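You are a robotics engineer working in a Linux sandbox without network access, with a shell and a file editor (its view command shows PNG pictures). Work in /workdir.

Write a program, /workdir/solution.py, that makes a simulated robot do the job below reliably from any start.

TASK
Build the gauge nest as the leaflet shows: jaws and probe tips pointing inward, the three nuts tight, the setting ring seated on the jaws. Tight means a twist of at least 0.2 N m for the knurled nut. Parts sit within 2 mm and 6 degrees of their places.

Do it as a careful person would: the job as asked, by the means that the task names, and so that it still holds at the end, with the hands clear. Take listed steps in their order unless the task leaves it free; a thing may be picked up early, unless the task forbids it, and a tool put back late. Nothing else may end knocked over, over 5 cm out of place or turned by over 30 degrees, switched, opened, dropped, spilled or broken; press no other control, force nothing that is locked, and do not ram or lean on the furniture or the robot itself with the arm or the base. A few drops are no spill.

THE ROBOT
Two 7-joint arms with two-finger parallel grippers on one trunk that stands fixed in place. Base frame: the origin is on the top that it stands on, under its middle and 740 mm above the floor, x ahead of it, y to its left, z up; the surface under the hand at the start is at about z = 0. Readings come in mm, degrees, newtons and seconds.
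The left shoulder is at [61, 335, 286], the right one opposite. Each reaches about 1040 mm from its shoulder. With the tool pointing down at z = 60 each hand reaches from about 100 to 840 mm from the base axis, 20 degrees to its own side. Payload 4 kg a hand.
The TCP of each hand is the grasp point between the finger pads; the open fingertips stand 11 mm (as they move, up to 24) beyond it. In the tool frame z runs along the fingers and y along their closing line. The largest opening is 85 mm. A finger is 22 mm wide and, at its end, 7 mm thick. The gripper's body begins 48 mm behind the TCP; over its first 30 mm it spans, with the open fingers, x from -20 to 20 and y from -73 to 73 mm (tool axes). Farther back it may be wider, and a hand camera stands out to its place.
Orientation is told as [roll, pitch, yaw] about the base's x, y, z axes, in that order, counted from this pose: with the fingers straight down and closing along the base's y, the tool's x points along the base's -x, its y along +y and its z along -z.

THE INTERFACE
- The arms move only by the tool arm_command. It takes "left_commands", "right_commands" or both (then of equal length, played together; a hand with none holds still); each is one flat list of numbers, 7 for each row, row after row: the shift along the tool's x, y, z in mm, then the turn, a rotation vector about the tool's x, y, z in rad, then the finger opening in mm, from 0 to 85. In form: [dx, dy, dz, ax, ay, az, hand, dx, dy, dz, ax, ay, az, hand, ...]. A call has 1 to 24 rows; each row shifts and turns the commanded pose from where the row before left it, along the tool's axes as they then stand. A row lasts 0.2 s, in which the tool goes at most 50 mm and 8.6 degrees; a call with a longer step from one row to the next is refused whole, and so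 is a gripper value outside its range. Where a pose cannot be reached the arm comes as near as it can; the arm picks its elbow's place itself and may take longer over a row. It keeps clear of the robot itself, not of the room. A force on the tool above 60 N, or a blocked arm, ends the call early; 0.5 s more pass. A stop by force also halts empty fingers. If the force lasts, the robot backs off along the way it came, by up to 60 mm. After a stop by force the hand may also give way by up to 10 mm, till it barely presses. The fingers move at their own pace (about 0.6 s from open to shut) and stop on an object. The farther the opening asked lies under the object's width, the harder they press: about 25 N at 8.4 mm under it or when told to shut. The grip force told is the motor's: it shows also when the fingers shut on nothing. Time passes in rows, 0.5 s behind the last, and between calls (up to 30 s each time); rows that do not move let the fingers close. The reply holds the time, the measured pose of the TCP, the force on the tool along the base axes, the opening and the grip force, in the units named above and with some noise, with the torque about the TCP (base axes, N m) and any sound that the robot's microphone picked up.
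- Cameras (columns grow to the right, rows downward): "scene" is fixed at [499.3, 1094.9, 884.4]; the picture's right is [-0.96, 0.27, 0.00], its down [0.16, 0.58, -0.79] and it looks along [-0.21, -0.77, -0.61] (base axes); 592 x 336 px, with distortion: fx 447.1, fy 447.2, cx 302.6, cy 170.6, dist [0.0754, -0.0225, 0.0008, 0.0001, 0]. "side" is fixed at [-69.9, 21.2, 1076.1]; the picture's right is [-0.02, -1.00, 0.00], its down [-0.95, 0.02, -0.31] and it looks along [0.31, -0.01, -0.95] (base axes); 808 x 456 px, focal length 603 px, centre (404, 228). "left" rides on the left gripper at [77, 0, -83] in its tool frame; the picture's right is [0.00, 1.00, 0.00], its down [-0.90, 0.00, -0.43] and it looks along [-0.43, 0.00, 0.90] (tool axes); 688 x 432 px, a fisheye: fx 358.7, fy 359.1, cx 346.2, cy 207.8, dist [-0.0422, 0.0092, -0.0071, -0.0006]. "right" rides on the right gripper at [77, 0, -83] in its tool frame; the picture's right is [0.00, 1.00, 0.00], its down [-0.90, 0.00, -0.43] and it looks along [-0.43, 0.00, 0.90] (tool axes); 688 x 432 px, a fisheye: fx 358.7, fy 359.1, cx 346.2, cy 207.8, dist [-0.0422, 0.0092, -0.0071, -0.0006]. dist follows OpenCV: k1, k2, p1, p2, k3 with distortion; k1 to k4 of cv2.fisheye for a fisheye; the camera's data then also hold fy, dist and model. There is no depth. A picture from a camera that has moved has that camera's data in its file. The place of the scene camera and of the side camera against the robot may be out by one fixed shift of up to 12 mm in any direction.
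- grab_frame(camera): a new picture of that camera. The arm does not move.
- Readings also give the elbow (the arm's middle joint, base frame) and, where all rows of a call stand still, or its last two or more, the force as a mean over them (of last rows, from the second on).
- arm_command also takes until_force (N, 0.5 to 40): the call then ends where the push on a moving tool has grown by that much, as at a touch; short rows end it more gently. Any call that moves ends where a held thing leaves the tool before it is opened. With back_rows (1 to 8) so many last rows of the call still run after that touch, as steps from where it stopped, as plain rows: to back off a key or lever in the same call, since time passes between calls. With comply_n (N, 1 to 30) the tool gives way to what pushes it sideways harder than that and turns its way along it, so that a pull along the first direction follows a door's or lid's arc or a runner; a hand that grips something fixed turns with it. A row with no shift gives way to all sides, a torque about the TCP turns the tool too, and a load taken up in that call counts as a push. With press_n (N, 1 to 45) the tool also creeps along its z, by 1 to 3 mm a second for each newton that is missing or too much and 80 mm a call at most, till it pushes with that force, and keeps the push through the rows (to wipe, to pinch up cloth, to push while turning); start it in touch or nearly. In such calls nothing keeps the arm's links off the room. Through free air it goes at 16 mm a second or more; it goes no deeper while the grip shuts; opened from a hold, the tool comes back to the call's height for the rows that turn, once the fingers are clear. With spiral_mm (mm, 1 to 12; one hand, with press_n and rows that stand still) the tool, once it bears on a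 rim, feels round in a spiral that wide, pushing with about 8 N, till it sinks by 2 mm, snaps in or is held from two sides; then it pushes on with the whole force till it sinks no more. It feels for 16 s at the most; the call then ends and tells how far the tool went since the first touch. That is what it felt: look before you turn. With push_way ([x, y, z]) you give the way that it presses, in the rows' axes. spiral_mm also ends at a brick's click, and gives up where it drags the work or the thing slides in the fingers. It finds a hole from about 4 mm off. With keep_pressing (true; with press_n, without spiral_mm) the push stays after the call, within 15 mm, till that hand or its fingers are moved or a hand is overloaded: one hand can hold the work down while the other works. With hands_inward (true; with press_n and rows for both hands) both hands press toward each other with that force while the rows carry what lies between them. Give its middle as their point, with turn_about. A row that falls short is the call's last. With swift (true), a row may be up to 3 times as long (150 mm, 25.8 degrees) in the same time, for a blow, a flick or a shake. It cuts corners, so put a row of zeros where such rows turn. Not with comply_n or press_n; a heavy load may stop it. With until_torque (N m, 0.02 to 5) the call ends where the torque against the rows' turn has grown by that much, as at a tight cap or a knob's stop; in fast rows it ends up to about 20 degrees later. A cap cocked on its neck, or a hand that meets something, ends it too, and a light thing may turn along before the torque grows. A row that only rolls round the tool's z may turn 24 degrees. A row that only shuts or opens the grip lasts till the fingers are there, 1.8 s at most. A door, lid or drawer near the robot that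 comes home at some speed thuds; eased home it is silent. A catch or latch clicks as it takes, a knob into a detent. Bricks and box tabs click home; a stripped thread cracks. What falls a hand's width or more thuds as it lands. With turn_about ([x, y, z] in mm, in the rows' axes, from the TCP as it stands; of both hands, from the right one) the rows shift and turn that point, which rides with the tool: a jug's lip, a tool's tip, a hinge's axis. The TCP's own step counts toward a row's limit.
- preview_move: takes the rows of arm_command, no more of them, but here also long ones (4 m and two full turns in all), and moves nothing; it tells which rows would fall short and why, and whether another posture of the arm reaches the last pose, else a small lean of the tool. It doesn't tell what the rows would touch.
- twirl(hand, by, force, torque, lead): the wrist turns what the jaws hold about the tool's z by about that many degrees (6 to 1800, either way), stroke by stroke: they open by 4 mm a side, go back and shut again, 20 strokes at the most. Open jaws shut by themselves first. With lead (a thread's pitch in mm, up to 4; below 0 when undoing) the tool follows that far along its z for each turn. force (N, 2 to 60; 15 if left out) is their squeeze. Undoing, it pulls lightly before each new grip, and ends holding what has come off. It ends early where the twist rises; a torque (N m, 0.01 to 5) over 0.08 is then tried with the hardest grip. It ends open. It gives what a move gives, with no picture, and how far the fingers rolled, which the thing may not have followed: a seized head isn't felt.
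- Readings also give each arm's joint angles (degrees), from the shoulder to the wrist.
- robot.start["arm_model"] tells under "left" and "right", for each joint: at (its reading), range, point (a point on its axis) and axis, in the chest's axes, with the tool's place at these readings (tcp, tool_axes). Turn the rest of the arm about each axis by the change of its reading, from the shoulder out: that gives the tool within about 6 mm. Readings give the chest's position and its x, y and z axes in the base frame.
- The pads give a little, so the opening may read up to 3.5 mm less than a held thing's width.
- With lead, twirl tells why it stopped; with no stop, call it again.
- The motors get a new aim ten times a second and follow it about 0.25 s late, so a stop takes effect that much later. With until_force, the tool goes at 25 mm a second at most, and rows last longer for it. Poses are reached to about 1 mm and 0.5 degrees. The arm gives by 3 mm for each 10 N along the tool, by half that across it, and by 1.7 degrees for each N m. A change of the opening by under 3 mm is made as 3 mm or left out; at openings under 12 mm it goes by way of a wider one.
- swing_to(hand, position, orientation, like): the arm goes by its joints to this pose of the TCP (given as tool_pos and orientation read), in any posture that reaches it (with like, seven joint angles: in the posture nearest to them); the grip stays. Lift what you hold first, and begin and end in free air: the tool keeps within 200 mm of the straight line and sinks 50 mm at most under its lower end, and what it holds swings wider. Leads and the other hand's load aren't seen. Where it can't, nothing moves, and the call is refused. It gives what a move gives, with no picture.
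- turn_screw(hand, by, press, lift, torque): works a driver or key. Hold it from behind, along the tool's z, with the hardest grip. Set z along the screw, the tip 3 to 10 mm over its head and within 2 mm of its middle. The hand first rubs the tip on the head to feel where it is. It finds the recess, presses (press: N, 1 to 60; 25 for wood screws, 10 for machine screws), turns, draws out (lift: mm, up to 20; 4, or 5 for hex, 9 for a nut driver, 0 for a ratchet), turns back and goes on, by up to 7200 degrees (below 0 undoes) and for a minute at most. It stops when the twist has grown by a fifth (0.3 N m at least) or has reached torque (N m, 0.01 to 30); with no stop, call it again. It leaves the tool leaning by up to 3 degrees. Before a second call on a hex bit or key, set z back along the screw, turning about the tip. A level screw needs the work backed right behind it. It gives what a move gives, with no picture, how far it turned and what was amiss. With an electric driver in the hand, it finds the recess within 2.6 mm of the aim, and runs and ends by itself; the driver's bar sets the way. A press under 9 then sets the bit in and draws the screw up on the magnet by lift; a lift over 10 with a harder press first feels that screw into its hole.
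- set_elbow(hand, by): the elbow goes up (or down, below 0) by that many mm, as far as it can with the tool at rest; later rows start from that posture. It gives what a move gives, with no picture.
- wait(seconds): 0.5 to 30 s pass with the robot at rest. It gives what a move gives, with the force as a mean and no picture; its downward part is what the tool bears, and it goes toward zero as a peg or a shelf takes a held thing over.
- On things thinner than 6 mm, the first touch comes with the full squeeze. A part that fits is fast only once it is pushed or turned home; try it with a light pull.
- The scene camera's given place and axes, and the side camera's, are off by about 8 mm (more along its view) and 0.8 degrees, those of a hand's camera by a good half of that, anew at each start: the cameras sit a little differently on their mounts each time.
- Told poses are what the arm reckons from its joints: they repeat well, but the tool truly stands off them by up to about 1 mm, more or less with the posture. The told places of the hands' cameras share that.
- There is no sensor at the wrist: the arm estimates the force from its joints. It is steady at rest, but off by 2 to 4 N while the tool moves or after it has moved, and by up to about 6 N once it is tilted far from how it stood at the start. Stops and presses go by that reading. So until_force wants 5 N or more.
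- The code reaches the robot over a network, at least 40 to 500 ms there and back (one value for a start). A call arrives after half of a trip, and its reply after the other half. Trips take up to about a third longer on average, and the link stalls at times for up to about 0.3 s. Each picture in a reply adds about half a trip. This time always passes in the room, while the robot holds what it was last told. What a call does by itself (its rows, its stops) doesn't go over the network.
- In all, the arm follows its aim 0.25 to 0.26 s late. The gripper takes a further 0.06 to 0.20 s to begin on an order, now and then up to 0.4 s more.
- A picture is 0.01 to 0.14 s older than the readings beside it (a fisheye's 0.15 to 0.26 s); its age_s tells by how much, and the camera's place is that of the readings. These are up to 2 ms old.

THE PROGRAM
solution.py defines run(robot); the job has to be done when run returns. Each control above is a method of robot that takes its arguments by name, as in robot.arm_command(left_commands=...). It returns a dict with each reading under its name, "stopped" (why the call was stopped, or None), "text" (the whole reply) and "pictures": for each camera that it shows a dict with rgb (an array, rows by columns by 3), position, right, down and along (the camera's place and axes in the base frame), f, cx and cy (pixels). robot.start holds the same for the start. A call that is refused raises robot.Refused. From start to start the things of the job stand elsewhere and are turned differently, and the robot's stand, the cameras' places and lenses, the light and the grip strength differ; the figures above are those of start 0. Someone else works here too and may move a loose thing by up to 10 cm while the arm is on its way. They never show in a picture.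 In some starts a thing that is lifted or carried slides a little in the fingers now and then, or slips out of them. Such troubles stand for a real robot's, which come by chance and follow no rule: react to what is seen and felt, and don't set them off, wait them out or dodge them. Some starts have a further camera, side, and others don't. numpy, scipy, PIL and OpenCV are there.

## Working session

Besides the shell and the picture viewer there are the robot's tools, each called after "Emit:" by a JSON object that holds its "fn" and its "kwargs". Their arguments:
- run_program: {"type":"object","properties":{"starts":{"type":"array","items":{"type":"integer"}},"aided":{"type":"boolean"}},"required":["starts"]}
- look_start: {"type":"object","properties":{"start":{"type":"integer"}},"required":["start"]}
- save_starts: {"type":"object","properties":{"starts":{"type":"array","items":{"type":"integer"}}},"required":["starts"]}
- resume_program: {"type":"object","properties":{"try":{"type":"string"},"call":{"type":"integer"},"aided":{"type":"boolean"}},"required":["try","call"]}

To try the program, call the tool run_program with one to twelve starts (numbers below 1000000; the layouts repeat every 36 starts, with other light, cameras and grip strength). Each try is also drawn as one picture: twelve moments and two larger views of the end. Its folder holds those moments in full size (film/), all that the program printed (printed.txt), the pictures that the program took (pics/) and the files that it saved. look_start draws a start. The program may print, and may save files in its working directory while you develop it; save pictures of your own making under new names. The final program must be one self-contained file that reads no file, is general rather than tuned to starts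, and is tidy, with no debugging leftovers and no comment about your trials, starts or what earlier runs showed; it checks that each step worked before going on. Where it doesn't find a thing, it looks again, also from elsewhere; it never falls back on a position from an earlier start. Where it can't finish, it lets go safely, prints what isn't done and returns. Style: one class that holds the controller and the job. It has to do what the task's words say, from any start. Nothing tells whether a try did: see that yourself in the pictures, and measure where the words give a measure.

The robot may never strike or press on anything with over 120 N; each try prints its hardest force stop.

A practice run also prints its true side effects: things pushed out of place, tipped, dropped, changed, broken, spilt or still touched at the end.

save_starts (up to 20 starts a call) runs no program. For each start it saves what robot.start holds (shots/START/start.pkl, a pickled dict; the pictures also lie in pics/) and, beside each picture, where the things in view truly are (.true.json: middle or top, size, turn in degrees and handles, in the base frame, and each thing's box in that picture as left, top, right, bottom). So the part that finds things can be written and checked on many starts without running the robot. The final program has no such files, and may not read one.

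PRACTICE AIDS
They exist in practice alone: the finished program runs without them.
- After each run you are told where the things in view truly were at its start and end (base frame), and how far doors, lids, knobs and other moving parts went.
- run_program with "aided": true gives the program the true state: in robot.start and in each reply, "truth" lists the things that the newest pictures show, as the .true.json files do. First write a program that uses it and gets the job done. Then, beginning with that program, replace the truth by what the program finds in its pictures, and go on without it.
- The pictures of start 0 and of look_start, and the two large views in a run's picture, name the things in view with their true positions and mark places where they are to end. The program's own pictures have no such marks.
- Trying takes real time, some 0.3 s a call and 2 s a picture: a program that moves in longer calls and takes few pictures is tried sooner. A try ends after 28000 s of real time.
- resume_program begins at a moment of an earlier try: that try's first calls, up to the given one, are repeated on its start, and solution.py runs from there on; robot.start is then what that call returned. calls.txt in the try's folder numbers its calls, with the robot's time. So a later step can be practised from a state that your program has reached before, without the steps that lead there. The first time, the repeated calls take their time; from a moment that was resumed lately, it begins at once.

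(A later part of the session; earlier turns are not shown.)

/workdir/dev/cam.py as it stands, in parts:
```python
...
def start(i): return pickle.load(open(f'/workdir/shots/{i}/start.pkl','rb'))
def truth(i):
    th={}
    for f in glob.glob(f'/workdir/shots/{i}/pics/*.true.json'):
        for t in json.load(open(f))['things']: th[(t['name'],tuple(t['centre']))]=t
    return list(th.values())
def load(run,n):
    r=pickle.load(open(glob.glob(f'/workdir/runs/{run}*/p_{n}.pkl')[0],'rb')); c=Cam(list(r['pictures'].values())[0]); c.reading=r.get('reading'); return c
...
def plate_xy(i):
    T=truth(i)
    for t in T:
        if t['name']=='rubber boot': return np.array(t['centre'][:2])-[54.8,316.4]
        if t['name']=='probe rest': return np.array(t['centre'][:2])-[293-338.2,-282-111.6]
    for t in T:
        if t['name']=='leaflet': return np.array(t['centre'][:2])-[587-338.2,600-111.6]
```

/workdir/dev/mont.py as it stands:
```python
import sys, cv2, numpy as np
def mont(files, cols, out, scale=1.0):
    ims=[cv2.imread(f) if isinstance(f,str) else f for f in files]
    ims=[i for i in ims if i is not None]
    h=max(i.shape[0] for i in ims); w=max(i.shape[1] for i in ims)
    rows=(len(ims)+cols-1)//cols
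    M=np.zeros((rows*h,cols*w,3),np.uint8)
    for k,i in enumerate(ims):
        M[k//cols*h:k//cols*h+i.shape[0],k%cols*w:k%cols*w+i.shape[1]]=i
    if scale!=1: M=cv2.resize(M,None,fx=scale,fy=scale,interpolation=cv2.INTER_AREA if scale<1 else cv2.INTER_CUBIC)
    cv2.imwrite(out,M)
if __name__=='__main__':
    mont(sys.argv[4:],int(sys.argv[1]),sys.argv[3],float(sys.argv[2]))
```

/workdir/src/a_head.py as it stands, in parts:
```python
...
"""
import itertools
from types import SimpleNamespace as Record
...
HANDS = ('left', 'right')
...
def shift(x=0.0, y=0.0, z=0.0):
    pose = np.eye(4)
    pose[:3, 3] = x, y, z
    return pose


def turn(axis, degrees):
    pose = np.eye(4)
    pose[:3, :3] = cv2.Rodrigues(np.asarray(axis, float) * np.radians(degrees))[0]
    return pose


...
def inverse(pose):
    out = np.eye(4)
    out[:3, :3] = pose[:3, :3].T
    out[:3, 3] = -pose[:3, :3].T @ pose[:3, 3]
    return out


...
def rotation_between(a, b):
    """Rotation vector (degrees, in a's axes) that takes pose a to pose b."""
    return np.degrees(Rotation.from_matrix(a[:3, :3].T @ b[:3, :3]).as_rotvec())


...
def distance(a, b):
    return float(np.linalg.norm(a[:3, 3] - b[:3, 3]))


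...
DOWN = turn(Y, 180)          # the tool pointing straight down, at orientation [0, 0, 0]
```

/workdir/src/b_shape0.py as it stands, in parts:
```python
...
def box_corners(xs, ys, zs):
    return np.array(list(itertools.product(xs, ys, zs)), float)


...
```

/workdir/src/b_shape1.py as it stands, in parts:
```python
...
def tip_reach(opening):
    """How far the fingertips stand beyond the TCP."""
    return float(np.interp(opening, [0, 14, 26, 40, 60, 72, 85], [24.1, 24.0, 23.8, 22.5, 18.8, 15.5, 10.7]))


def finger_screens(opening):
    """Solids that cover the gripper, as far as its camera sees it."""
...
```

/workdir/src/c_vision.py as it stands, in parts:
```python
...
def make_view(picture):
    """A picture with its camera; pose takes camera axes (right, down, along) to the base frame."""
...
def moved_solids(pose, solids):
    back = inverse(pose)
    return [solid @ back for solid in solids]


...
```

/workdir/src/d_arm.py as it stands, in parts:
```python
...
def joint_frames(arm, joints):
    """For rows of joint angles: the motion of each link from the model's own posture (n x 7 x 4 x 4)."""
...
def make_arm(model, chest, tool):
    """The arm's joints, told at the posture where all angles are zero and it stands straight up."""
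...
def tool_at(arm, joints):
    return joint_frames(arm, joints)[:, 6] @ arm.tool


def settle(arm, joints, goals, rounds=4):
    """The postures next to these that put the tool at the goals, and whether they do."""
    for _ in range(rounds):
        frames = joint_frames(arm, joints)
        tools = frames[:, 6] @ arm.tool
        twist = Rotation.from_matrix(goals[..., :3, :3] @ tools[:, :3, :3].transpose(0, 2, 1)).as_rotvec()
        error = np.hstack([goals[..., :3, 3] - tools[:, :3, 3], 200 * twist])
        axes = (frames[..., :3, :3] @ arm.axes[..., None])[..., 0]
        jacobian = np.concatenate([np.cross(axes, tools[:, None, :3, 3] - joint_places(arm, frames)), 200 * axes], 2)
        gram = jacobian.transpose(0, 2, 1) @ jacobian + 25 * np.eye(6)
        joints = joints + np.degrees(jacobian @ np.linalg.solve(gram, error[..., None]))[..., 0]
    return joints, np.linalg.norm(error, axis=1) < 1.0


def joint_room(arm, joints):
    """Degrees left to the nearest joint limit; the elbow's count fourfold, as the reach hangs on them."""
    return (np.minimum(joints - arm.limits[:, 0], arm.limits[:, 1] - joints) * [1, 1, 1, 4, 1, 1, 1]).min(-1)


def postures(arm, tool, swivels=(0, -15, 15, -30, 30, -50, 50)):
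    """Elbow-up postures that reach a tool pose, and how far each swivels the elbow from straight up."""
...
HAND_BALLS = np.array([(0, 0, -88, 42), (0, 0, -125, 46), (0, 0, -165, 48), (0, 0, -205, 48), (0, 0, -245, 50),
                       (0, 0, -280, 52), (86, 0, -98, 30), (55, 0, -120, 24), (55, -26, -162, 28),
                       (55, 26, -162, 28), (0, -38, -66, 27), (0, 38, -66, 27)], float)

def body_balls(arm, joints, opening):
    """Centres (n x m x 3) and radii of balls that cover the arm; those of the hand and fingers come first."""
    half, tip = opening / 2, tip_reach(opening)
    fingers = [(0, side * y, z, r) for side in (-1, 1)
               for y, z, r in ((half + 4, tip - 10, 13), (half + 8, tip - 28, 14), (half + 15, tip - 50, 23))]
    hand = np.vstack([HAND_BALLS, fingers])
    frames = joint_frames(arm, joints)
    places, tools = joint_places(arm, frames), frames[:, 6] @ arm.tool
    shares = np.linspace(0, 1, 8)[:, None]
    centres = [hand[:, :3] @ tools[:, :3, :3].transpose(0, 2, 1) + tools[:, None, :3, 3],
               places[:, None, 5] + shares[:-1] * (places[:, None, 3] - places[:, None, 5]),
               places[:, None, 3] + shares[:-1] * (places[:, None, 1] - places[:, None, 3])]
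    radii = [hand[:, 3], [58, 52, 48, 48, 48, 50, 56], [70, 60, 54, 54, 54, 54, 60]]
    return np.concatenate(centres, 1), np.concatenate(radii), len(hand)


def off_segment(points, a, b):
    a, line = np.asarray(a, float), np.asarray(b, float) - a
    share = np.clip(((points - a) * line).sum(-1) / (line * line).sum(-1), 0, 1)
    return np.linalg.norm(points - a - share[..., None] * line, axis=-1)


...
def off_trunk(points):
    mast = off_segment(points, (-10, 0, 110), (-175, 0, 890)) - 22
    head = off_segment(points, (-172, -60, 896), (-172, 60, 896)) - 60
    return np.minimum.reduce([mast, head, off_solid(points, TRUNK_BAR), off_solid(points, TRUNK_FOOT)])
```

View /workdir/v/m.png

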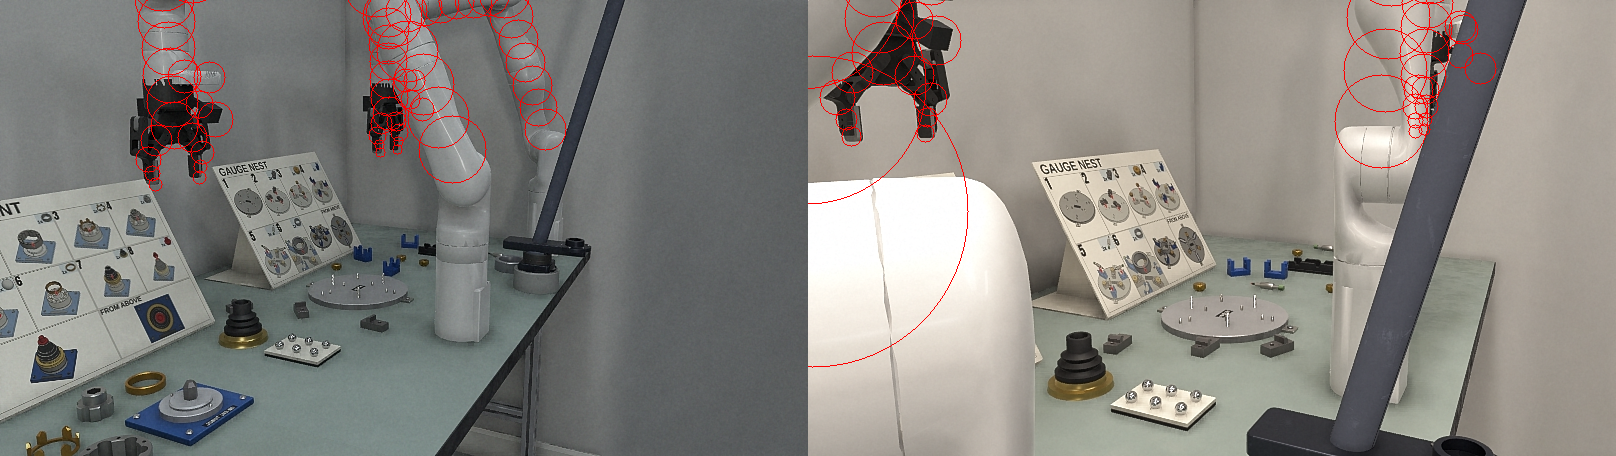

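```bash
cd /workdir; cat dev/t6.py; cat dev/summ.py; ls runs runs/*| head -80; python3 - <<'E'
import pickle,json
s=pickle.load(open('shots/0/start.pkl','rb'))
print(s.keys()); print(s['arm_model']['right']); 
import glob
print(json.load(open(glob.glob('shots/0/pics/*side*.true.json')[0]))['things'][:3])
E
```

```text
exec(open('/workdir/dev/mfit.py').read())
for f in ('b_shape1','d_arm'): exec(open(f'/workdir/src/{f}.py').read())
from cam import start
s=start(0); arms={h:make_arm(s['arm_model'][h],np.array(s['chest position']),tool_of(s,h)) for h in HANDS}
for h in HANDS: a=arms[h]; print(a.points,a.signs,a.wrist,a.upper,a.fore)
E=[]
import time
for v in list(allviews('005').values())[::4]:
    q=np.array(v.reading['right_joint angles']); T=tool_at(arms['right'],q)[0]; t=time.time(); J,sw=postures(arms['right'],v.tool); t=time.time()-t
    print(round(distance(T,v.tool),1),round(angle_between(T,v.tool),2),q,len(J),J[0] if len(J) else '',round(t*1000,1))
# overlay hand balls on left camera pictures
ims=[]
for n in ('jawshow0','jawshow1','jawshow2'):
    v=LV('005',n); q=np.array(v.reading['right_joint angles']); v.pose=v.pose@shift(z=5)
    ims.append((v,[('right',q,22)]))
for i in (1,4): 
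    s=start(i); v=make_view(s['pictures']['side']); v.rgb=s['pictures']['side']['rgb']; ims.append((v,[(h,np.array(s[h+'_joint angles']),85) for h in HANDS]))
out=[]
for v,L in ims[3:]:
    im=cv2.resize(np.ascontiguousarray(v.rgb[...,::-1]),None,fx=1,fy=1)
    for h,q,w in L:
        C,R,n=body_balls(arms[h],q,w)
        for c,r in zip(C[0],R):
            d=np.linalg.norm(c-v.pose[:3,3]); u=project(v,c); cv2.circle(im,(int(u[0]),int(u[1])),int(r/d*v.focal[0]),(0,0,255),1)
    out.append(im)
mont(out,2,'v/m.png')
import pickle, json, glob, numpy as np
for i in range(36):
    s=pickle.load(open(f'shots/{i}/start.pkl','rb'))
    th={}
    for f in glob.glob(f'shots/{i}/pics/*.true.json'):
        for t in json.load(open(f))['things']:
            th[(t['name'],tuple(t['centre']))]=t
    out=[]
    for n in ['stepped jaw','knurled nut','probe cradle','gauge probe','setting ring','leaflet']:
        out.append(n.split()[-1][:3]+':'+' '.join('(%d,%d)'%tuple(k[1][:2]) + ('T%d'%t['tilt'] if t['tilt'] else '') for k,t in th.items() if k[0]==n))
    oth=set(k[0] for k in th)-set(['stepped jaw','knurled nut','probe cradle','gauge probe','setting ring','leaflet'])
    print(i,'side' in s['pictures'],' '.join(out),oth)
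runs:
003_start0
004_start0
005_start0

runs/003_start0:
calls.txt
film
film.png
p_1.pkl
p_10.pkl
p_11.pkl
p_12.pkl
p_13.pkl
p_14.pkl
p_15.pkl
p_16.pkl
p_17.pkl
p_18.pkl
p_19.pkl
p_2.pkl
p_20.pkl
p_3.pkl
p_4.pkl
p_5.pkl
p_6.pkl
p_7.pkl
p_8.pkl
p_9.pkl
pics
printed.txt
solution.py

runs/004_start0:
calls.txt
film
film.png
p_cradle0a.pkl
p_cradle0b.pkl
p_cradle0c.pkl
p_cradle1a.pkl
p_cradle1b.pkl
p_cradle1c.pkl
p_cradle2a.pkl
p_cradle2b.pkl
p_cradle2c.pkl
p_cradle3a.pkl
p_cradle3b.pkl
p_cradle3c.pkl
p_jaw0a.pkl
p_jaw1a.pkl
p_jaw1b.pkl
p_jaw1c.pkl
p_jaw2a.pkl
p_jaw2b.pkl
p_jaw2c.pkl
p_jaw3a.pkl
p_jaw3b.pkl
p_jaw3c.pkl
p_nut0a.pkl
p_nut1a.pkl
p_nut1b.pkl
p_nut1c.pkl
p_plate0.pkl
p_plate1.pkl
p_plate10.pkl
p_plate2.pkl
p_plate3.pkl
p_plate4.pkl
p_plate5.pkl
p_plate6.pkl
p_plate7.pkl
p_plate8.pkl
p_plate9.pkl
p_probe0a.pkl
p_probe0b.pkl
p_probe0c.pkl
p_probe1a.pkl
p_probe1b.pkl
p_probe1c.pkl
dict_keys(['stopped', 'text', 'time', 'left_tool_pos', 'left_orientation', 'left_contact_force', 'left_wrist_torque', 'left_grip_width', 'left_gripper_force', 'left_joint angles', 'left_elbow', 'right_tool_pos', 'right_orientation', 'right_contact_force', 'right_wrist_torque', 'right_grip_width', 'right_gripper_force', 'right_joint angles', 'right_elbow', 'chest position', 'chest axes', 'pictures', 'arm_model'])
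{'at': [22.62, 27.66, -19.65, 80.65, 9.38, 73.29, 137.05], 'range': [[-175.0, 175.0], [-126.0, 126.0], [-175.0, 175.0], [2.0, 145.0], [-175.0, 175.0], [-117.0, 117.0], [-175.0, 175.0]], 'point': [[60.0, -330.0, -128.3], [62.1, -335.0, 0.0], [154.7, -303.3, 186.4], [240.8, -260.9, 373.7], [383.0, -120.2, 314.8], [457.2, -51.1, 284.3], [457.1, -50.9, 116.9]], 'axis': [[0.0, 0.0, 1.0], [-0.3846, 0.9231, 0.0], [-0.4285, -0.1786, -0.8857], [-0.6371, 0.7548, 0.1561], [-0.7018, -0.6518, 0.2874], [-0.6806, 0.7327, 0.0], [-0.0001, 0.0, 1.0]], 'slides': [False, False, False, False, False, False, False], 'tcp': [457.1, -50.9, -25.2], 'tool_axes': [[-1.0, 0.0011, -0.0001], [0.0011, 1.0, 0.0], [0.0001, 0.0, -1.0]]}
[{'name': 'stepped jaw', 'centre': [428.0, 194.0, 12.0], 'size': [49.0, 22.0, 23.0], 'yaw': 126.0, 'tilt': 0, 'foot_top_z': [0.0, 23.0], 'box': [305, 144, 332, 169]}, {'name': 'probe cradle', 'centre': [431.0, -290.0, 18.0], 'size': [46.0, 24.0, 35.0], 'yaw': 56.0, 'tilt': 0, 'foot_top_z': [0.0, 35.0], 'box': [554, 133, 585, 162]}, {'name': 'gauge probe', 'centre': [246.0, -345.0, 7.0], 'size': [69.0, 14.0, 14.0], 'yaw': -158.0, 'tilt': 0, 'foot_top_z': [0.0, 14.0], 'box': [598, 222, 620, 258]}]
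```

```bash
cd /workdir; python3 dev/mont.py 2 1.0 v/m.png start0/pics/000_side.png start0/pics/000_scene.png start0/pics/000_right.png start0/pics/000_left.png; python3 dev/summ.py | cut -c1-330
```

```text
0 True jaw:(428,194) (192,165) (280,307) nut:(275,3) (163,-347) (147,-235) cra:(431,-290) (500,-349) (124,32) pro:(246,-345) (406,-203) (301,-191) rin:(449,-109) lea:(587,600) (626,7) {'rubber boot'}
1 True jaw:(498,411) (375,376) (210,380) nut:(370,-74) (478,71) (299,-58) cra:(412,-220) (464,-38) (341,43) pro:(150,-214) (210,-6) (279,-265) rin:(93,-124) lea:(587,700) (615,69) {'rubber boot'}
2 True jaw:(176,-230) (190,-132) (221,-389) nut:(368,-548) (431,-643) (465,-389) cra:(157,-610) (359,-484) (170,-772) pro:(266,-538) (373,-771) (409,-329) rin:(493,-795) lea: {'steel ball', 'rubber boot'}
3 True jaw:(168,-225) (175,-350) (452,-134) nut:(59,-568) (442,-711) (280,-561) cra:(485,-206) (453,-439) (147,-777) pro:(158,-507) (382,-553) (319,-772) rin:(300,-449) lea: {'steel ball', 'rubber boot'}
4 True jaw:(302,-350) (427,-303) (206,-395) nut:(388,-1006) (462,-631) (222,-735) cra:(442,-777) (88,-882) (361,-791) pro:(343,-699) (169,-838) (340,-1093) rin:(133,-629) lea:(587,0) {'cage ring', 'rubber boot'}
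5 True jaw:(354,382) (257,401) (462,167) nut:(283,-353) (41,-162) (372,-387) cra:(235,-6) (367,36) (424,-88) pro:(118,-182) (434,-184) (464,64) rin:(181,106) lea: {'steel ball', 'probe rest', 'rubber boot'}
6 True jaw:(343,345) (471,277) (454,84) nut:(152,-178) (503,-288) (343,-54) cra:(419,-27) (361,-169) (243,-97) pro:(483,-35) (383,-323) (457,-195) rin:(189,62) lea:(622,42) {'probe rest', 'rubber boot'}
7 True jaw:(400,-404) (254,-124) (74,-121) nut:(404,-650) (417,-494) (402,-775) cra:(331,-454) (326,-367) (415,-574) pro:(334,-532) (157,-342) (183,-762) rin:(230,-475) lea:(560,-304) (537,250) {'probe rest'}
8 True jaw:(341,6) (512,-64) (159,-75) nut:(460,-392) (375,-398) (215,-298) cra:(423,-662) (342,-498) (412,-333) pro:(283,-346) (153,-720) (358,-689) rin:(194,-494) lea:(629,-329) {'probe rest', 'rubber boot'}
9 True jaw:(95,-146) (467,-258) (460,-21) nut:(415,-658) (314,-310) (275,-732) cra:(422,-555) (162,-632) (386,-322) pro:(178,-364) (437,-419) (169,-552) rin:(331,-437) lea:(633,-224) {'probe rest', 'rubber boot'}
10 True jaw:(474,442) (266,347) (472,119) nut:(65,-104) (465,27) (254,-70) cra:(416,-358) (205,43) (569,-178) pro:(147,-43) (276,46) (415,-135) rin:(371,60) lea:(622,86) {'steel ball', 'rubber boot'}
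11 True jaw:(224,-398) (363,-339) (355,-273) nut:(492,-996) (388,-664) (489,-848) cra:(601,-867) (482,-915) (394,-749) pro:(250,-971) (323,-645) (177,-614) rin:(175,-715) lea:(587,0) {'cage ring', 'rubber boot'}
12 True jaw:(479,192) (463,73) (398,70) nut:(321,-390) (282,-250) (425,-212) cra:(411,-128) (236,28) (582,-182) pro:(477,-309) (127,-178) (471,-11) rin:(137,14) lea:(623,112) {'probe rest', 'rubber boot'}
13 True jaw:(391,270) (436,-31) (440,34) nut:(464,-317) (135,-369) (407,-269) cra:(539,-292) (264,-450) (393,-470) pro:(256,15)T17 (99,-163) (158,-51) rin:(390,-151) lea:(593,-32) {'probe rest', 'rubber boot'}
14 True jaw:(81,86) (216,182) (461,232) nut:(421,-337) (181,-331) (409,-478) cra:(413,-244) (512,-485) (329,-154) pro:(177,-48) (170,-123) (467,-186) rin:(266,-422) lea:(619,-77) {'probe rest', 'rubber boot'}
15 True jaw:(486,-199) (166,-259) (447,-81) nut:(26,-628) (410,-663) (435,-574) cra:(338,-418) (236,-831) (383,-550) pro:(269,-489) (451,-444) (87,-506) rin:(384,-822) lea:(631,-372) {'steel ball', 'rubber boot'}
16 True jaw:(338,-137) (178,-248) (214,-339) nut:(279,-746) (394,-585) (156,-682) cra:(326,-595) (463,-544) (247,-481) pro:(460,-739) (309,-485) (372,-486) rin:(403,-849) lea: {'steel ball', 'probe rest', 'rubber boot'}
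17 True jaw:(317,425) (311,369) (468,348) nut:(325,-104) (120,-201) (456,-332) cra:(467,-141) (219,-275) (381,-330) pro:(520,-192) (351,50) (419,-31) rin:(203,-49) lea:(614,124) {'probe rest', 'rubber boot'}
18 True jaw:(215,-386) (281,-311) (355,-269) nut:(75,-659) (461,-690) (404,-842) cra:(358,-616) (521,-895) (202,-585) pro:(95,-532) (296,-970) (140,-815) rin:(271,-753) lea:(587,0) {'cage ring', 'rubber boot'}
19 True jaw:(143,21) (226,-35) (41,-146) nut:(310,-613) (364,-353) (329,-710) cra:(53,-219) (38,-663) (344,-285) pro:(241,-678) (309,-392) (165,-467) rin:(238,-379) lea:(522,-285) {'steel ball', 'rubber boot'}
20 True jaw:(455,-1) (365,23) (206,27) nut:(323,-672) (210,-768) (463,-340) cra:(76,-535) (397,-328) (70,-645) pro:(428,-497) (500,-672) (412,-586) rin:(292,-487) lea: {'steel ball', 'rubber boot'}
21 True jaw:(473,395) (196,323) (398,343) nut:(327,-23) (93,-214) (420,-285) cra:(409,-172) (539,-264) (430,123) pro:(399,30) (440,-32) (359,-355) rin:(114,18) lea:(587,700) {'cage ring', 'rubber boot'}
22 True jaw:(363,363) (266,346) (479,365) nut:(219,13) (380,-51) (231,-281) cra:(232,-111) (467,0) (408,59) pro:(369,-263) (457,-84) (267,110) rin:(232,-361) lea:(617,100) {'probe rest', 'rubber boot'}
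23 True jaw:(222,319) (464,61) (453,321) nut:(422,-325) (326,-21) (484,-133) cra:(123,-39) (380,63) (179,-273) pro:(130,-149) (152,89) (451,-324)T75 rin:(543,-228) lea: {'steel ball', 'probe rest', 'rubber boot'}
24 True jaw:(40,193) (156,5) (242,273) nut:(26,-190) (92,-456) (176,-360) cra:(371,-404) (268,-131) (164,-90) pro:(89,-122) (155,-185) (271,-404) rin:(347,-281) lea:(502,26) {'probe rest', 'rubber boot'}
25 True jaw:(296,-377) (554,-406) (221,-696) nut:(427,-884) (330,-789) (311,-708) cra:(157,-1091) (157,-793) (392,-814) pro:(306,-1105) (236,-803) (439,-1005) rin:(66,-653) lea:(537,-50) {'cage ring', 'inner race'}
26 True jaw:(357,371) (458,419) (465,107) nut:(554,-218) (425,-295) (450,-2) cra:(292,76) (396,-132) (373,60) pro:(474,-218) (333,-313) (469,-108) rin:(213,-18) lea:(587,700) {'steel ball', 'rubber boot'}
27 True jaw:(162,-234) (474,-323) (353,-163) nut:(489,-533) (386,-540) (343,-748) cra:(457,-391) (192,-607) (109,-825) pro:(271,-839) (277,-457) (486,-678) rin:(168,-428) lea:(587,200) {'probe rest', 'rubber boot'}
28 True jaw:(397,325) (164,284) (185,154) nut:(413,-52) (167,-196) (365,-437) cra:(390,-352) (512,-273) (155,-58) pro:(250,-475) (229,-76) (421,-288) rin:(318,-180) lea:(594,5) {'probe rest', 'rubber boot'}
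29 True jaw:(131,-122) (403,-148) (247,-356) nut:(446,-636) (396,-504) (372,-733) cra:(151,-356) (97,-525) (241,-716) pro:(370,-690) (192,-494) (313,-468) rin:(389,-382) lea:(571,-348) (537,250) {'rubber boot'}
30 True jaw:(192,318) (499,349) (162,236) nut:(389,-108) (329,46) (392,-200) cra:(121,-153) (64,173) (471,-191) pro:(382,20) (396,-274) (293,-346) rin:(243,0) lea:(565,70) (537,650) {'rubber boot'}
31 True jaw:(195,-141) (224,-3) (389,-109) nut:(413,-508) (99,-777) (283,-790) cra:(335,-396) (118,-644) (298,-562) pro:(25,-431) (145,-499) (350,-693) rin:(234,-402) lea:(576,-346) {'probe rest', 'rubber boot'}
32 True jaw:(159,-196) (423,-83) (332,51) nut:(227,-644) (173,-753) (544,-551) cra:(336,-373) (474,-539) (369,-487) pro:(442,-340) (456,-611) (269,-693) rin:(227,-410) lea:(630,-287) {'probe rest', 'rubber boot'}
33 True jaw:(417,-326) (324,-306) (159,-577) nut:(411,-902) (441,-1038) (93,-706) cra:(278,-967) (456,-616) (368,-631) pro:(314,-1074) (425,-751) (514,-957) rin:(267,-725) lea:(587,0) {'probe rest', 'cage ring'}
34 True jaw:(442,351) (332,428) (154,230) nut:(379,-41) (439,-80) (467,-279) cra:(269,-273) (373,80) (172,108) pro:(517,-178) (468,59) (310,-381) rin:(152,-5) lea:(587,700) {'steel ball', 'rubber boot'}
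35 True jaw:(427,-180) (283,-162) (205,-389) nut:(423,-536) (122,-713) (146,-638) cra:(380,-431) (503,-742) (188,-455) pro:(287,-448) (417,-622) (325,-840) rin:(319,-578) lea:(587,200) {'probe rest', 'rubber boot'}
```

View /workdir/v/m.png

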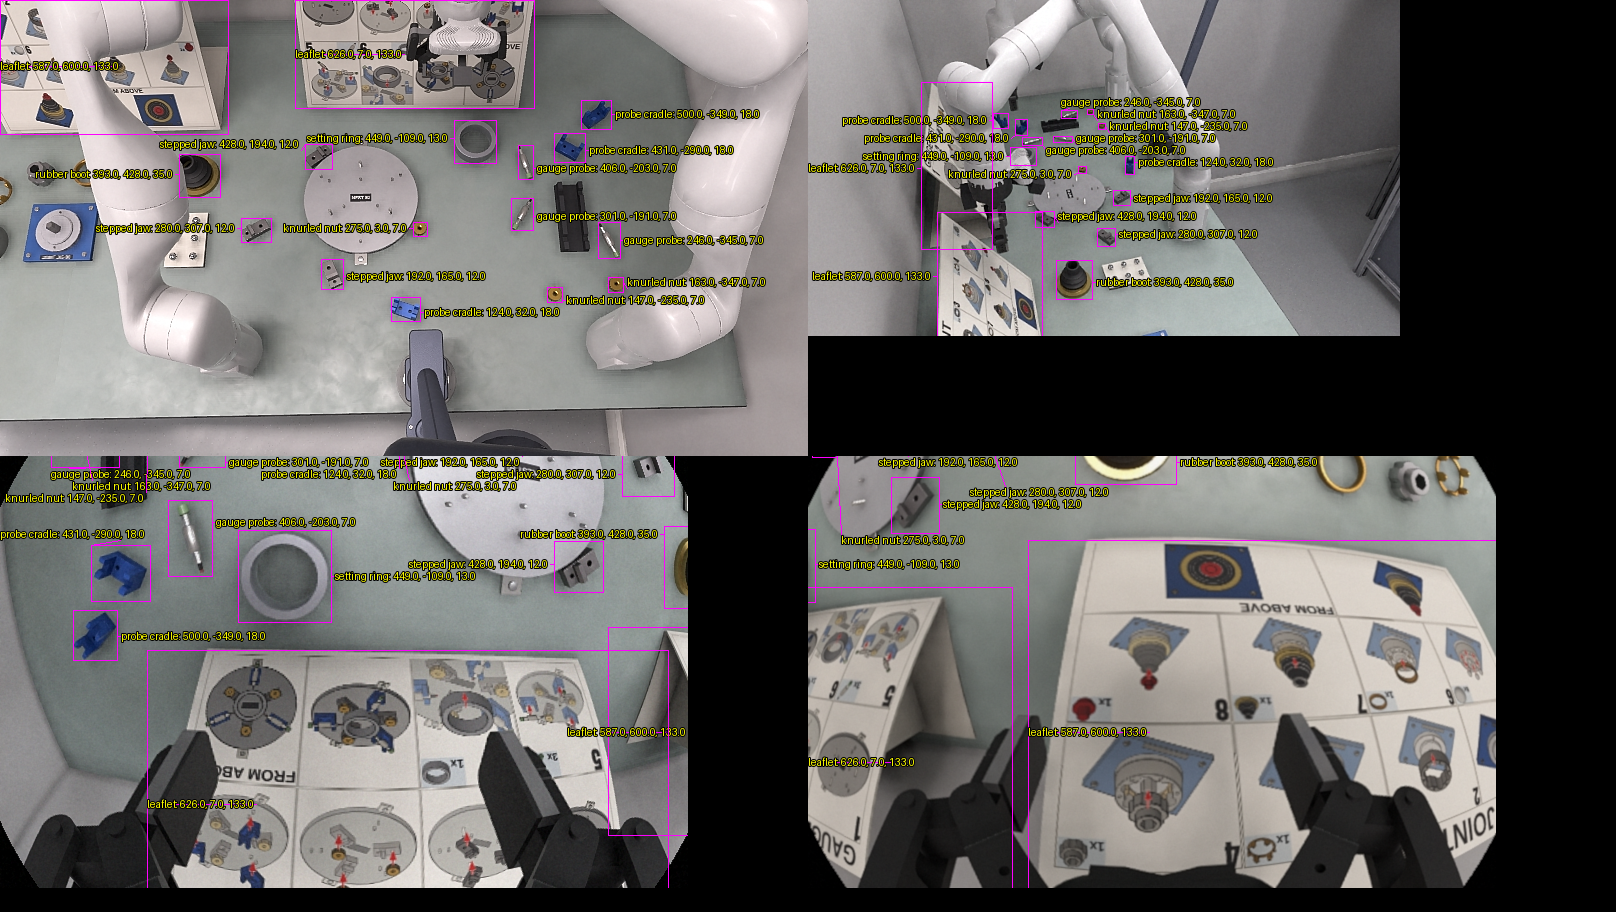

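```bash
cd /workdir; cat > src/e_room.py <<'E'
# ---------------------------------------------------------------- the bench, as a map of heights

CELL, MAP_CORNER, MAP_SIZE = 2.0, np.array([-120.0, -1400.0]), (480, 1200)
SPREADS = np.array([0, 1, 2, 3, 4, 5, 6, 8, 10, 12, 14, 17, 20, 23, 26, 30, 34, 38, 43, 50])
MAP_POINTS = np.dstack([np.indices(MAP_SIZE).transpose(1, 2, 0) * CELL + MAP_CORNER, np.zeros(MAP_SIZE)])


def cells_of(points):
    cells = np.clip(np.round((points[..., :2] - MAP_CORNER) / CELL).astype(int), 0, np.array(MAP_SIZE) - 1)
    return cells[..., 0], cells[..., 1]


def paint(heights, shape, pose):
    """Raises the map to the top of each of the shape's solids."""
    for corners in sorted((carry(pose, c) for c in shape.corners), key=lambda c: c[:, 2].max()):
        outline = cv2.convexHull(np.round(16 * (corners[:, 1::-1] - MAP_CORNER[::-1]) / CELL).astype(np.int32))
        cv2.fillConvexPoly(heights, outline, int(np.ceil(corners[:, 2].max())), shift=4)


def relief_of(heights):
    """For each cell, the greatest height within each of the SPREADS."""
    kernels = [cv2.getStructuringElement(kind, (3, 3)) for kind in (cv2.MORPH_CROSS, cv2.MORPH_RECT)]
    layers = []
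    for spread in range(SPREADS[-1] + 1):
        if spread in SPREADS:
            layers.append(heights)
        heights = cv2.dilate(heights, kernels[spread % 2])
    return cv2.merge(layers)


def off_relief(relief, points):
    """Distance of points from all that stands on the bench, and from the bench itself."""
    aside = np.r_[0, SPREADS[:-1] + 0.5] * CELL
    above = np.maximum(points[..., 2:] - relief[cells_of(points)], 0)
    return np.minimum(np.hypot(aside, above).min(-1), SPREADS[-1] * CELL)


E
cat > src/g_motion.py <<'E'
# ---------------------------------------------------------------- the controller and the job

class Setback(Exception):
    """A step did not work; the job may try it again."""


class NestBuilder:
    def __init__(self, robot):
        self.robot, self.reading = robot, robot.start
        chest = np.array(robot.start['chest position'])
        self.aim = {hand: self.tool(hand) for hand in HANDS}
        self.opening = {hand: 85.0 for hand in HANDS}
        self.arms = {hand: make_arm(robot.start['arm_model'][hand], chest, self.aim[hand]) for hand in HANDS}
        self.mount = {hand: inverse(self.aim[hand]) @ make_view(robot.start['pictures'][hand]).pose for hand in HANDS}
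        self.plate, self.parts, self.held = None, [], None

    # ---- readings

    def tool(self, hand):
        pose = shift(*self.reading[hand + '_tool_pos'])
        pose[:3, :3] = Rotation.from_euler('xyz', self.reading[hand + '_orientation'], degrees=True).as_matrix()
        return pose @ DOWN

    def joints(self, hand):
        return np.array(self.reading[hand + '_joint angles'])

    def width(self, hand):
        return self.reading[hand + '_grip_width']

    # ---- moving

    def send(self, hand, rows, **options):
        numbers = [float(number) for row in rows for number in row]
        self.reading = self.robot.arm_command(**{hand + '_commands': numbers}, **options)
        return self.reading['stopped']

    def move(self, hand, goal, step=20.0, **options):
        """Moves the tool along a straight line; gives the reason if it was stopped on the way."""
        start = self.aim[hand]
        line, spin = goal[:3, 3] - start[:3, 3], rotation_between(start, goal)
        count = int(np.ceil(max(np.linalg.norm(line) / step, np.linalg.norm(spin) / 6, 1)))
        rows = [[*((start @ turn(spin, k / count))[:3, :3].T @ line / count), *np.radians(spin / count),
                 self.opening[hand]] for k in range(count)]
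        for first in range(0, count, 24):
            stopped = self.send(hand, rows[first:first + 24], **options)
            if stopped:
                self.aim[hand] = self.tool(hand)
                return stopped
        self.aim[hand] = goal if distance(goal, self.tool(hand)) < 4 else self.tool(hand)
        return None

    def grip(self, hand, opening):
        self.opening[hand] = float(np.clip(opening, 0, 85))
        self.send(hand, [[0] * 6 + [self.opening[hand]]])

    def swing(self, hand, joints, goal):
        angles = Rotation.from_matrix((goal @ DOWN)[:3, :3]).as_euler('xyz', degrees=True)
        try:
            self.reading = self.robot.swing_to(hand=hand, position=goal[:3, 3].tolist(), orientation=angles.tolist(),
                                               like=joints.tolist())
        except self.robot.Refused as refusal:
            raise Setback(f'the {hand} arm could not swing: {refusal}')
        arrived = not self.reading['stopped'] and distance(goal, self.tool(hand)) < 4
        self.aim[hand] = goal if arrived else self.tool(hand)
        if not arrived:
            raise Setback(f'the {hand} arm was stopped on its way: {self.reading["stopped"]}')

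    def clearance(self, hand, joints, fingers=True):
        """For rows of joint angles: how far the arm stays from the room, the other arm and itself."""
        arm, other = self.arms[hand], HANDS[hand == 'left']
        load = self.held.radius if fingers and self.held else 0
        centres, radii, count = body_balls(arm, joints, self.opening[hand] if fingers else None, load)
        gaps = np.minimum(off_relief(self.relief, centres), off_trunk(centres))
        others, sizes, _ = body_balls(self.arms[other], self.joints(other), self.opening[other])
        gaps = np.minimum(gaps, (np.linalg.norm(centres[:, :, None] - others[0], axis=-1) - sizes).min(-1) - 20)
        for owner, near in ((other, slice(None)), (hand, slice(count + 5))):
            top = self.arms[owner].shoulder
            gaps[:, near] = np.minimum(gaps[:, near], off_segment(centres[:, near], top * [1, 1, 0], top) - 58)
        own = np.linalg.norm(centres[:, :count, None] - centres[:, None, -5:], axis=-1) - radii[-5:]
        gaps[:, :count] = np.minimum(gaps[:, :count], own.min(-1))
        return (gaps - radii).min(1)

    def sweep_is_clear(self, hand, a, b, margin):
        joints = a + np.linspace(0, 1, 3 + int(np.abs(b - a).max() / 2.5))[:, None] * (b - a)
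        path = tool_at(self.arms[hand], joints)[:, :3, 3]
        if off_segment(path, path[0], path[-1] + 1e-3).max() > 150 or path[:, 2].min() < path[[0, -1], 2].min() - 30:
            return False
        gaps = self.clearance(hand, joints)
        return gaps.min() >= min(margin, gaps[0] - 2, gaps[-1] - 2)

    def route(self, hand, goal, margin=22.0):
        """Postures that lead to the goal posture by clear swings, or None."""
        arm, start = self.arms[hand], self.joints(hand)
        if self.sweep_is_clear(hand, start, goal, margin):
            return [goal]
        shares, lifts, pulls = box_corners(np.linspace(0, 1, 5), (0, 40, 100, 200, 320), (0, 0.3, -0.3)).T
        seeds = start + shares[:, None] * (goal - start)
        tools = tool_at(arm, seeds)
        tools[:, 2, 3] = np.interp(shares, (0, 1), tools[[0, -1], 2, 3]) + lifts
        tools[:, :2, 3] += pulls[:, None] * (arm.shoulder[:2] - tools[:, :2, 3])
        vias, reached = settle(arm, seeds, tools, 8)
        vias = vias[reached & (joint_room(arm, vias) > 3)]
        nodes = np.vstack([start, vias[self.clearance(hand, vias) >= margin], goal])
        costs = 25 + np.linalg.norm((nodes[:, None] - nodes) * [1, 1, 1, 1, 0.5, 0.5, 0.2], axis=-1)
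        queue, done = [(0.0, 0.0, (0,))], set()
        while queue:
            _, cost, way = heapq.heappop(queue)
            here = way[-1]
            if here in done or (here and not self.sweep_is_clear(hand, nodes[way[-2]], nodes[here], margin)):
                continue
            if here == len(nodes) - 1:
                return list(nodes[list(way[1:])])
            done.add(here)
            for there in set(range(len(nodes))) - done:
                spent = cost + costs[here, there]
                heapq.heappush(queue, (spent + costs[there, -1] * (there < len(nodes) - 1), spent, way + (there,)))
        return None

    def travel(self, hand, joints, goal):
        way = self.route(hand, joints)
        if way is None:
            raise Setback(f'no clear way for the {hand} arm')
        for via in way[:-1]:
            self.swing(hand, via, tool_at(self.arms[hand], via)[0])
        self.swing(hand, joints, goal)

    def posture(self, hand, goal, margin=12.0):
        """The handiest clear posture for a tool pose and its cost, or None."""
        joints, swivels = postures(self.arms[hand], goal)
        if not len(joints):
            return None
        gaps = self.clearance(hand, joints)
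        costs = (np.abs(swivels) + np.maximum(45 - gaps, 0) + np.maximum(25 - joint_room(self.arms[hand], joints), 0)
                 + 0.1 * np.abs(joints - self.joints(hand)).sum(1) + 1e6 * (gaps < margin))
        return (joints[costs.argmin()], costs.min()) if costs.min() < 1e6 else None

    # ---- looking

    def look(self, hand):
        self.send(hand, [[0] * 6 + [self.opening[hand]]])
        view = make_view(self.robot.grab_frame(camera=hand)['pictures'][hand])
        view.hand, view.tool = hand, self.tool(hand)
        view.pose = view.tool @ self.mount[hand]
        view.screens = moved_solids(view.tool, finger_screens(self.width(hand)))
        return view

E
python3 - <<'E'
import re
p='/workdir/src/d_arm.py'; s=open(p).read()
a=s.index('def body_balls'); b=s.index('    frames = joint_frames(arm, joints)\n    places')
s=s[:a]+'''def body_balls(arm, joints, opening, load=0):
    """Centres (n x m x 3) and radii of balls that cover the arm, and how many of the first belong to the hand.

    With no opening the fingers are left out; load is the radius of a part between them.
    """
    hand = HAND_BALLS
    if opening is not None:
        half, tip = opening / 2, tip_reach(opening)
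        fingers = [(0, side * y, z, r) for side in (-1, 1)
                   for y, z, r in ((half + 4, tip - 10, 13), (half + 8, tip - 28, 14), (half + 15, tip - 50, 23))]
        hand = np.vstack([hand, fingers, (0, 0, tip - 10, load)])
'''+s[b:]
open(p,'w').write(s)
p='/workdir/src/a_head.py'; s=open(p).read()
s=s.replace('import itertools','import heapq\nimport itertools'); open(p,'w').write(s)
E
cat > dev/build.py <<'E'
import sys,glob
src=''.join(open(f).read() for f in sorted(glob.glob('/workdir/src/*.py')))
for extra in sys.argv[1:]: src+='\n\n'+open('/workdir/dev/'+extra+'.py').read()
compile(src,'solution.py','exec')
open('/workdir/solution.py','w').write(src)
print(len(src.splitlines()),'lines')
E
python3 - <<'E'
import pickle,json,glob,sys
sys.path.insert(0,'/workdir/dev')
from cam import *
D={}
for i in range(36):
    s=start(i); D[i]=dict(key=s['right_tool_pos']+s['left_tool_pos'],things=truth(i),plate=plate_xy(i).tolist() if plate_xy(i) is not None else None)
    print(i,s['right_tool_pos'],s['right_orientation'],s['left_tool_pos'],np.round(D[i]['plate']))
json.dump(D,open('/workdir/dev/layouts.json','w'))
print([t for t in truth(23) if t['name']=='gauge probe'])
E
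```

```text
0 [457.2, -51.2, 260.5] [0.0, 0.0, -0.1] [535.2, 454.3, 247.5] [338. 112.]
1 [376.4, 3.1, 300.5] [0.0, 0.0, -0.1] [460.6, 594.7, 296.5] [338. 212.]
2 [399.9, -483.1, 305.8] [0.1, 0.0, 0.0] [372.7, -53.0, 253.3] [ 338. -288.]
3 [453.9, -515.1, 331.0] [0.0, 0.0, 0.0] [375.1, -30.1, 273.8] [ 338. -288.]
4 [61.9, -676.8, 325.4] [0.0, 0.0, 0.0] [542.0, -44.4, 332.3] [ 338. -488.]
5 [374.9, -27.2, 278.0] [0.1, 0.0, 0.1] [386.6, 493.5, 335.3] [338. 212.]
6 [375.3, -16.0, 271.5] [0.2, 0.1, 0.1] [434.1, 384.3, 338.3] [338. 162.]
7 [433.9, -523.3, 261.1] [0.0, -0.1, 0.0] [543.4, -7.2, 295.9] [ 288. -238.]
8 [441.9, -509.5, 302.4] [0.0, -0.1, 0.0] [543.4, -4.1, 320.3] [ 338. -188.]
9 [421.3, -495.5, 276.3] [0.0, 0.0, 0.0] [540.6, -57.6, 289.3] [ 338. -188.]
10 [376.4, 6.8, 285.8] [0.1, -0.1, -0.1] [427.1, 507.1, 324.7] [338. 212.]
11 [209.3, -781.5, 292.2] [0.0, 0.0, 0.0] [375.7, -12.3, 248.5] [ 338. -488.]
12 [441.1, -130.6, 319.1] [0.0, 0.0, 0.0] [406.4, 215.0, 321.9] [338. 212.]
13 [500.3, -212.1, 271.0] [0.0, 0.0, 0.0] [420.1, 186.1, 355.6] [338. 112.]
14 [430.3, -331.1, 294.7] [0.0, 0.0, -0.1] [538.0, 78.0, 300.8] [338.  62.]
15 [493.9, -568.3, 252.4] [0.0, 0.0, 0.1] [452.3, -83.0, 295.2] [ 338. -288.]
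16 [211.4, -780.4, 278.9] [0.0, 0.0, 0.0] [372.7, -50.8, 351.3] [ 338. -288.]
17 [375.9, -7.3, 284.7] [0.0, -0.1, 0.0] [449.6, 484.9, 340.4] [338. 212.]
18 [64.1, -801.8, 289.4] [0.0, 0.0, 0.0] [539.4, -65.8, 314.8] [ 338. -488.]
19 [437.8, -612.3, 271.6] [-0.1, -0.1, 0.0] [372.0, -57.6, 249.8] [ 238. -188.]
20 [448.1, -451.7, 357.4] [-0.1, -0.1, 0.0] [376.0, -20.8, 257.8] [ 338. -188.]
21 [375.9, -3.7, 337.4] [0.0, 0.0, 0.0] [425.9, 620.5, 263.1] [338. 212.]
22 [373.9, -34.3, 277.6] [0.0, -0.1, 0.1] [438.4, 448.6, 355.6] [338. 212.]
23 [445.9, -112.2, 281.3] [0.0, 0.0, -0.1] [446.2, 384.2, 296.3] [338. 212.]
24 [398.7, -228.1, 301.2] [0.0, 0.0, -0.1] [419.5, 188.0, 332.3] [238. 112.]
25 [62.5, -676.0, 345.1] [0.0, 0.0, -0.1] [374.7, -34.5, 257.3] [ 288. -538.]
26 [375.4, 23.5, 293.0] [0.0, 0.0, 0.0] [440.2, 545.2, 307.4] [338. 212.]
27 [168.8, -662.7, 331.6] [0.1, 0.0, 0.0] [538.8, -72.7, 302.0] [ 338. -288.]
28 [445.5, -114.0, 249.5] [0.0, 0.0, -0.1] [393.5, 238.1, 344.0] [338. 112.]
29 [366.2, -465.8, 324.7] [0.0, 0.0, 0.0] [542.8, -26.7, 302.5] [ 288. -238.]
30 [375.4, 30.5, 326.5] [0.0, 0.0, -0.1] [455.0, 450.6, 348.7] [288. 162.]
31 [364.5, -545.6, 334.5] [0.0, 0.0, -0.1] [540.9, -52.1, 286.3] [ 288. -238.]
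32 [424.9, -556.5, 348.6] [0.0, 0.0, 0.0] [542.8, -25.5, 296.2] [ 338. -188.]
33 [67.2, -805.2, 268.3] [0.0, 0.0, 0.0] [543.1, -4.8, 328.5] [ 338. -488.]
34 [375.8, -11.3, 324.2] [0.0, 0.0, 0.0] [423.9, 561.3, 297.0] [338. 212.]
35 [436.0, -614.1, 299.1] [-0.1, -0.1, 0.0] [543.3, -11.6, 298.0] [ 338. -288.]
[{'name': 'gauge probe', 'centre': [130.0, -149.0, 7.0], 'size': [69.0, 14.0, 14.0], 'yaw': 65.0, 'tilt': 0, 'foot_top_z': [0.0, 14.0], 'box': [12, -30, 22, -17]}, {'name': 'gauge probe', 'centre': [152.0, 89.0, 7.0], 'size': [69.0, 14.0, 14.0], 'yaw': -86.0, 'tilt': 0, 'foot_top_z': [0.0, 14.0], 'box': [81, -90, 133, -56]}, {'name': 'gauge probe', 'centre': [451.0, -324.0, 7.0], 'size': [69.0, 14.0, 14.0], 'yaw': -88.0, 'tilt': 75, 'foot_top_z': [-2.0, 15.0], 'box': [-32, 162, -17, 173]}]
```

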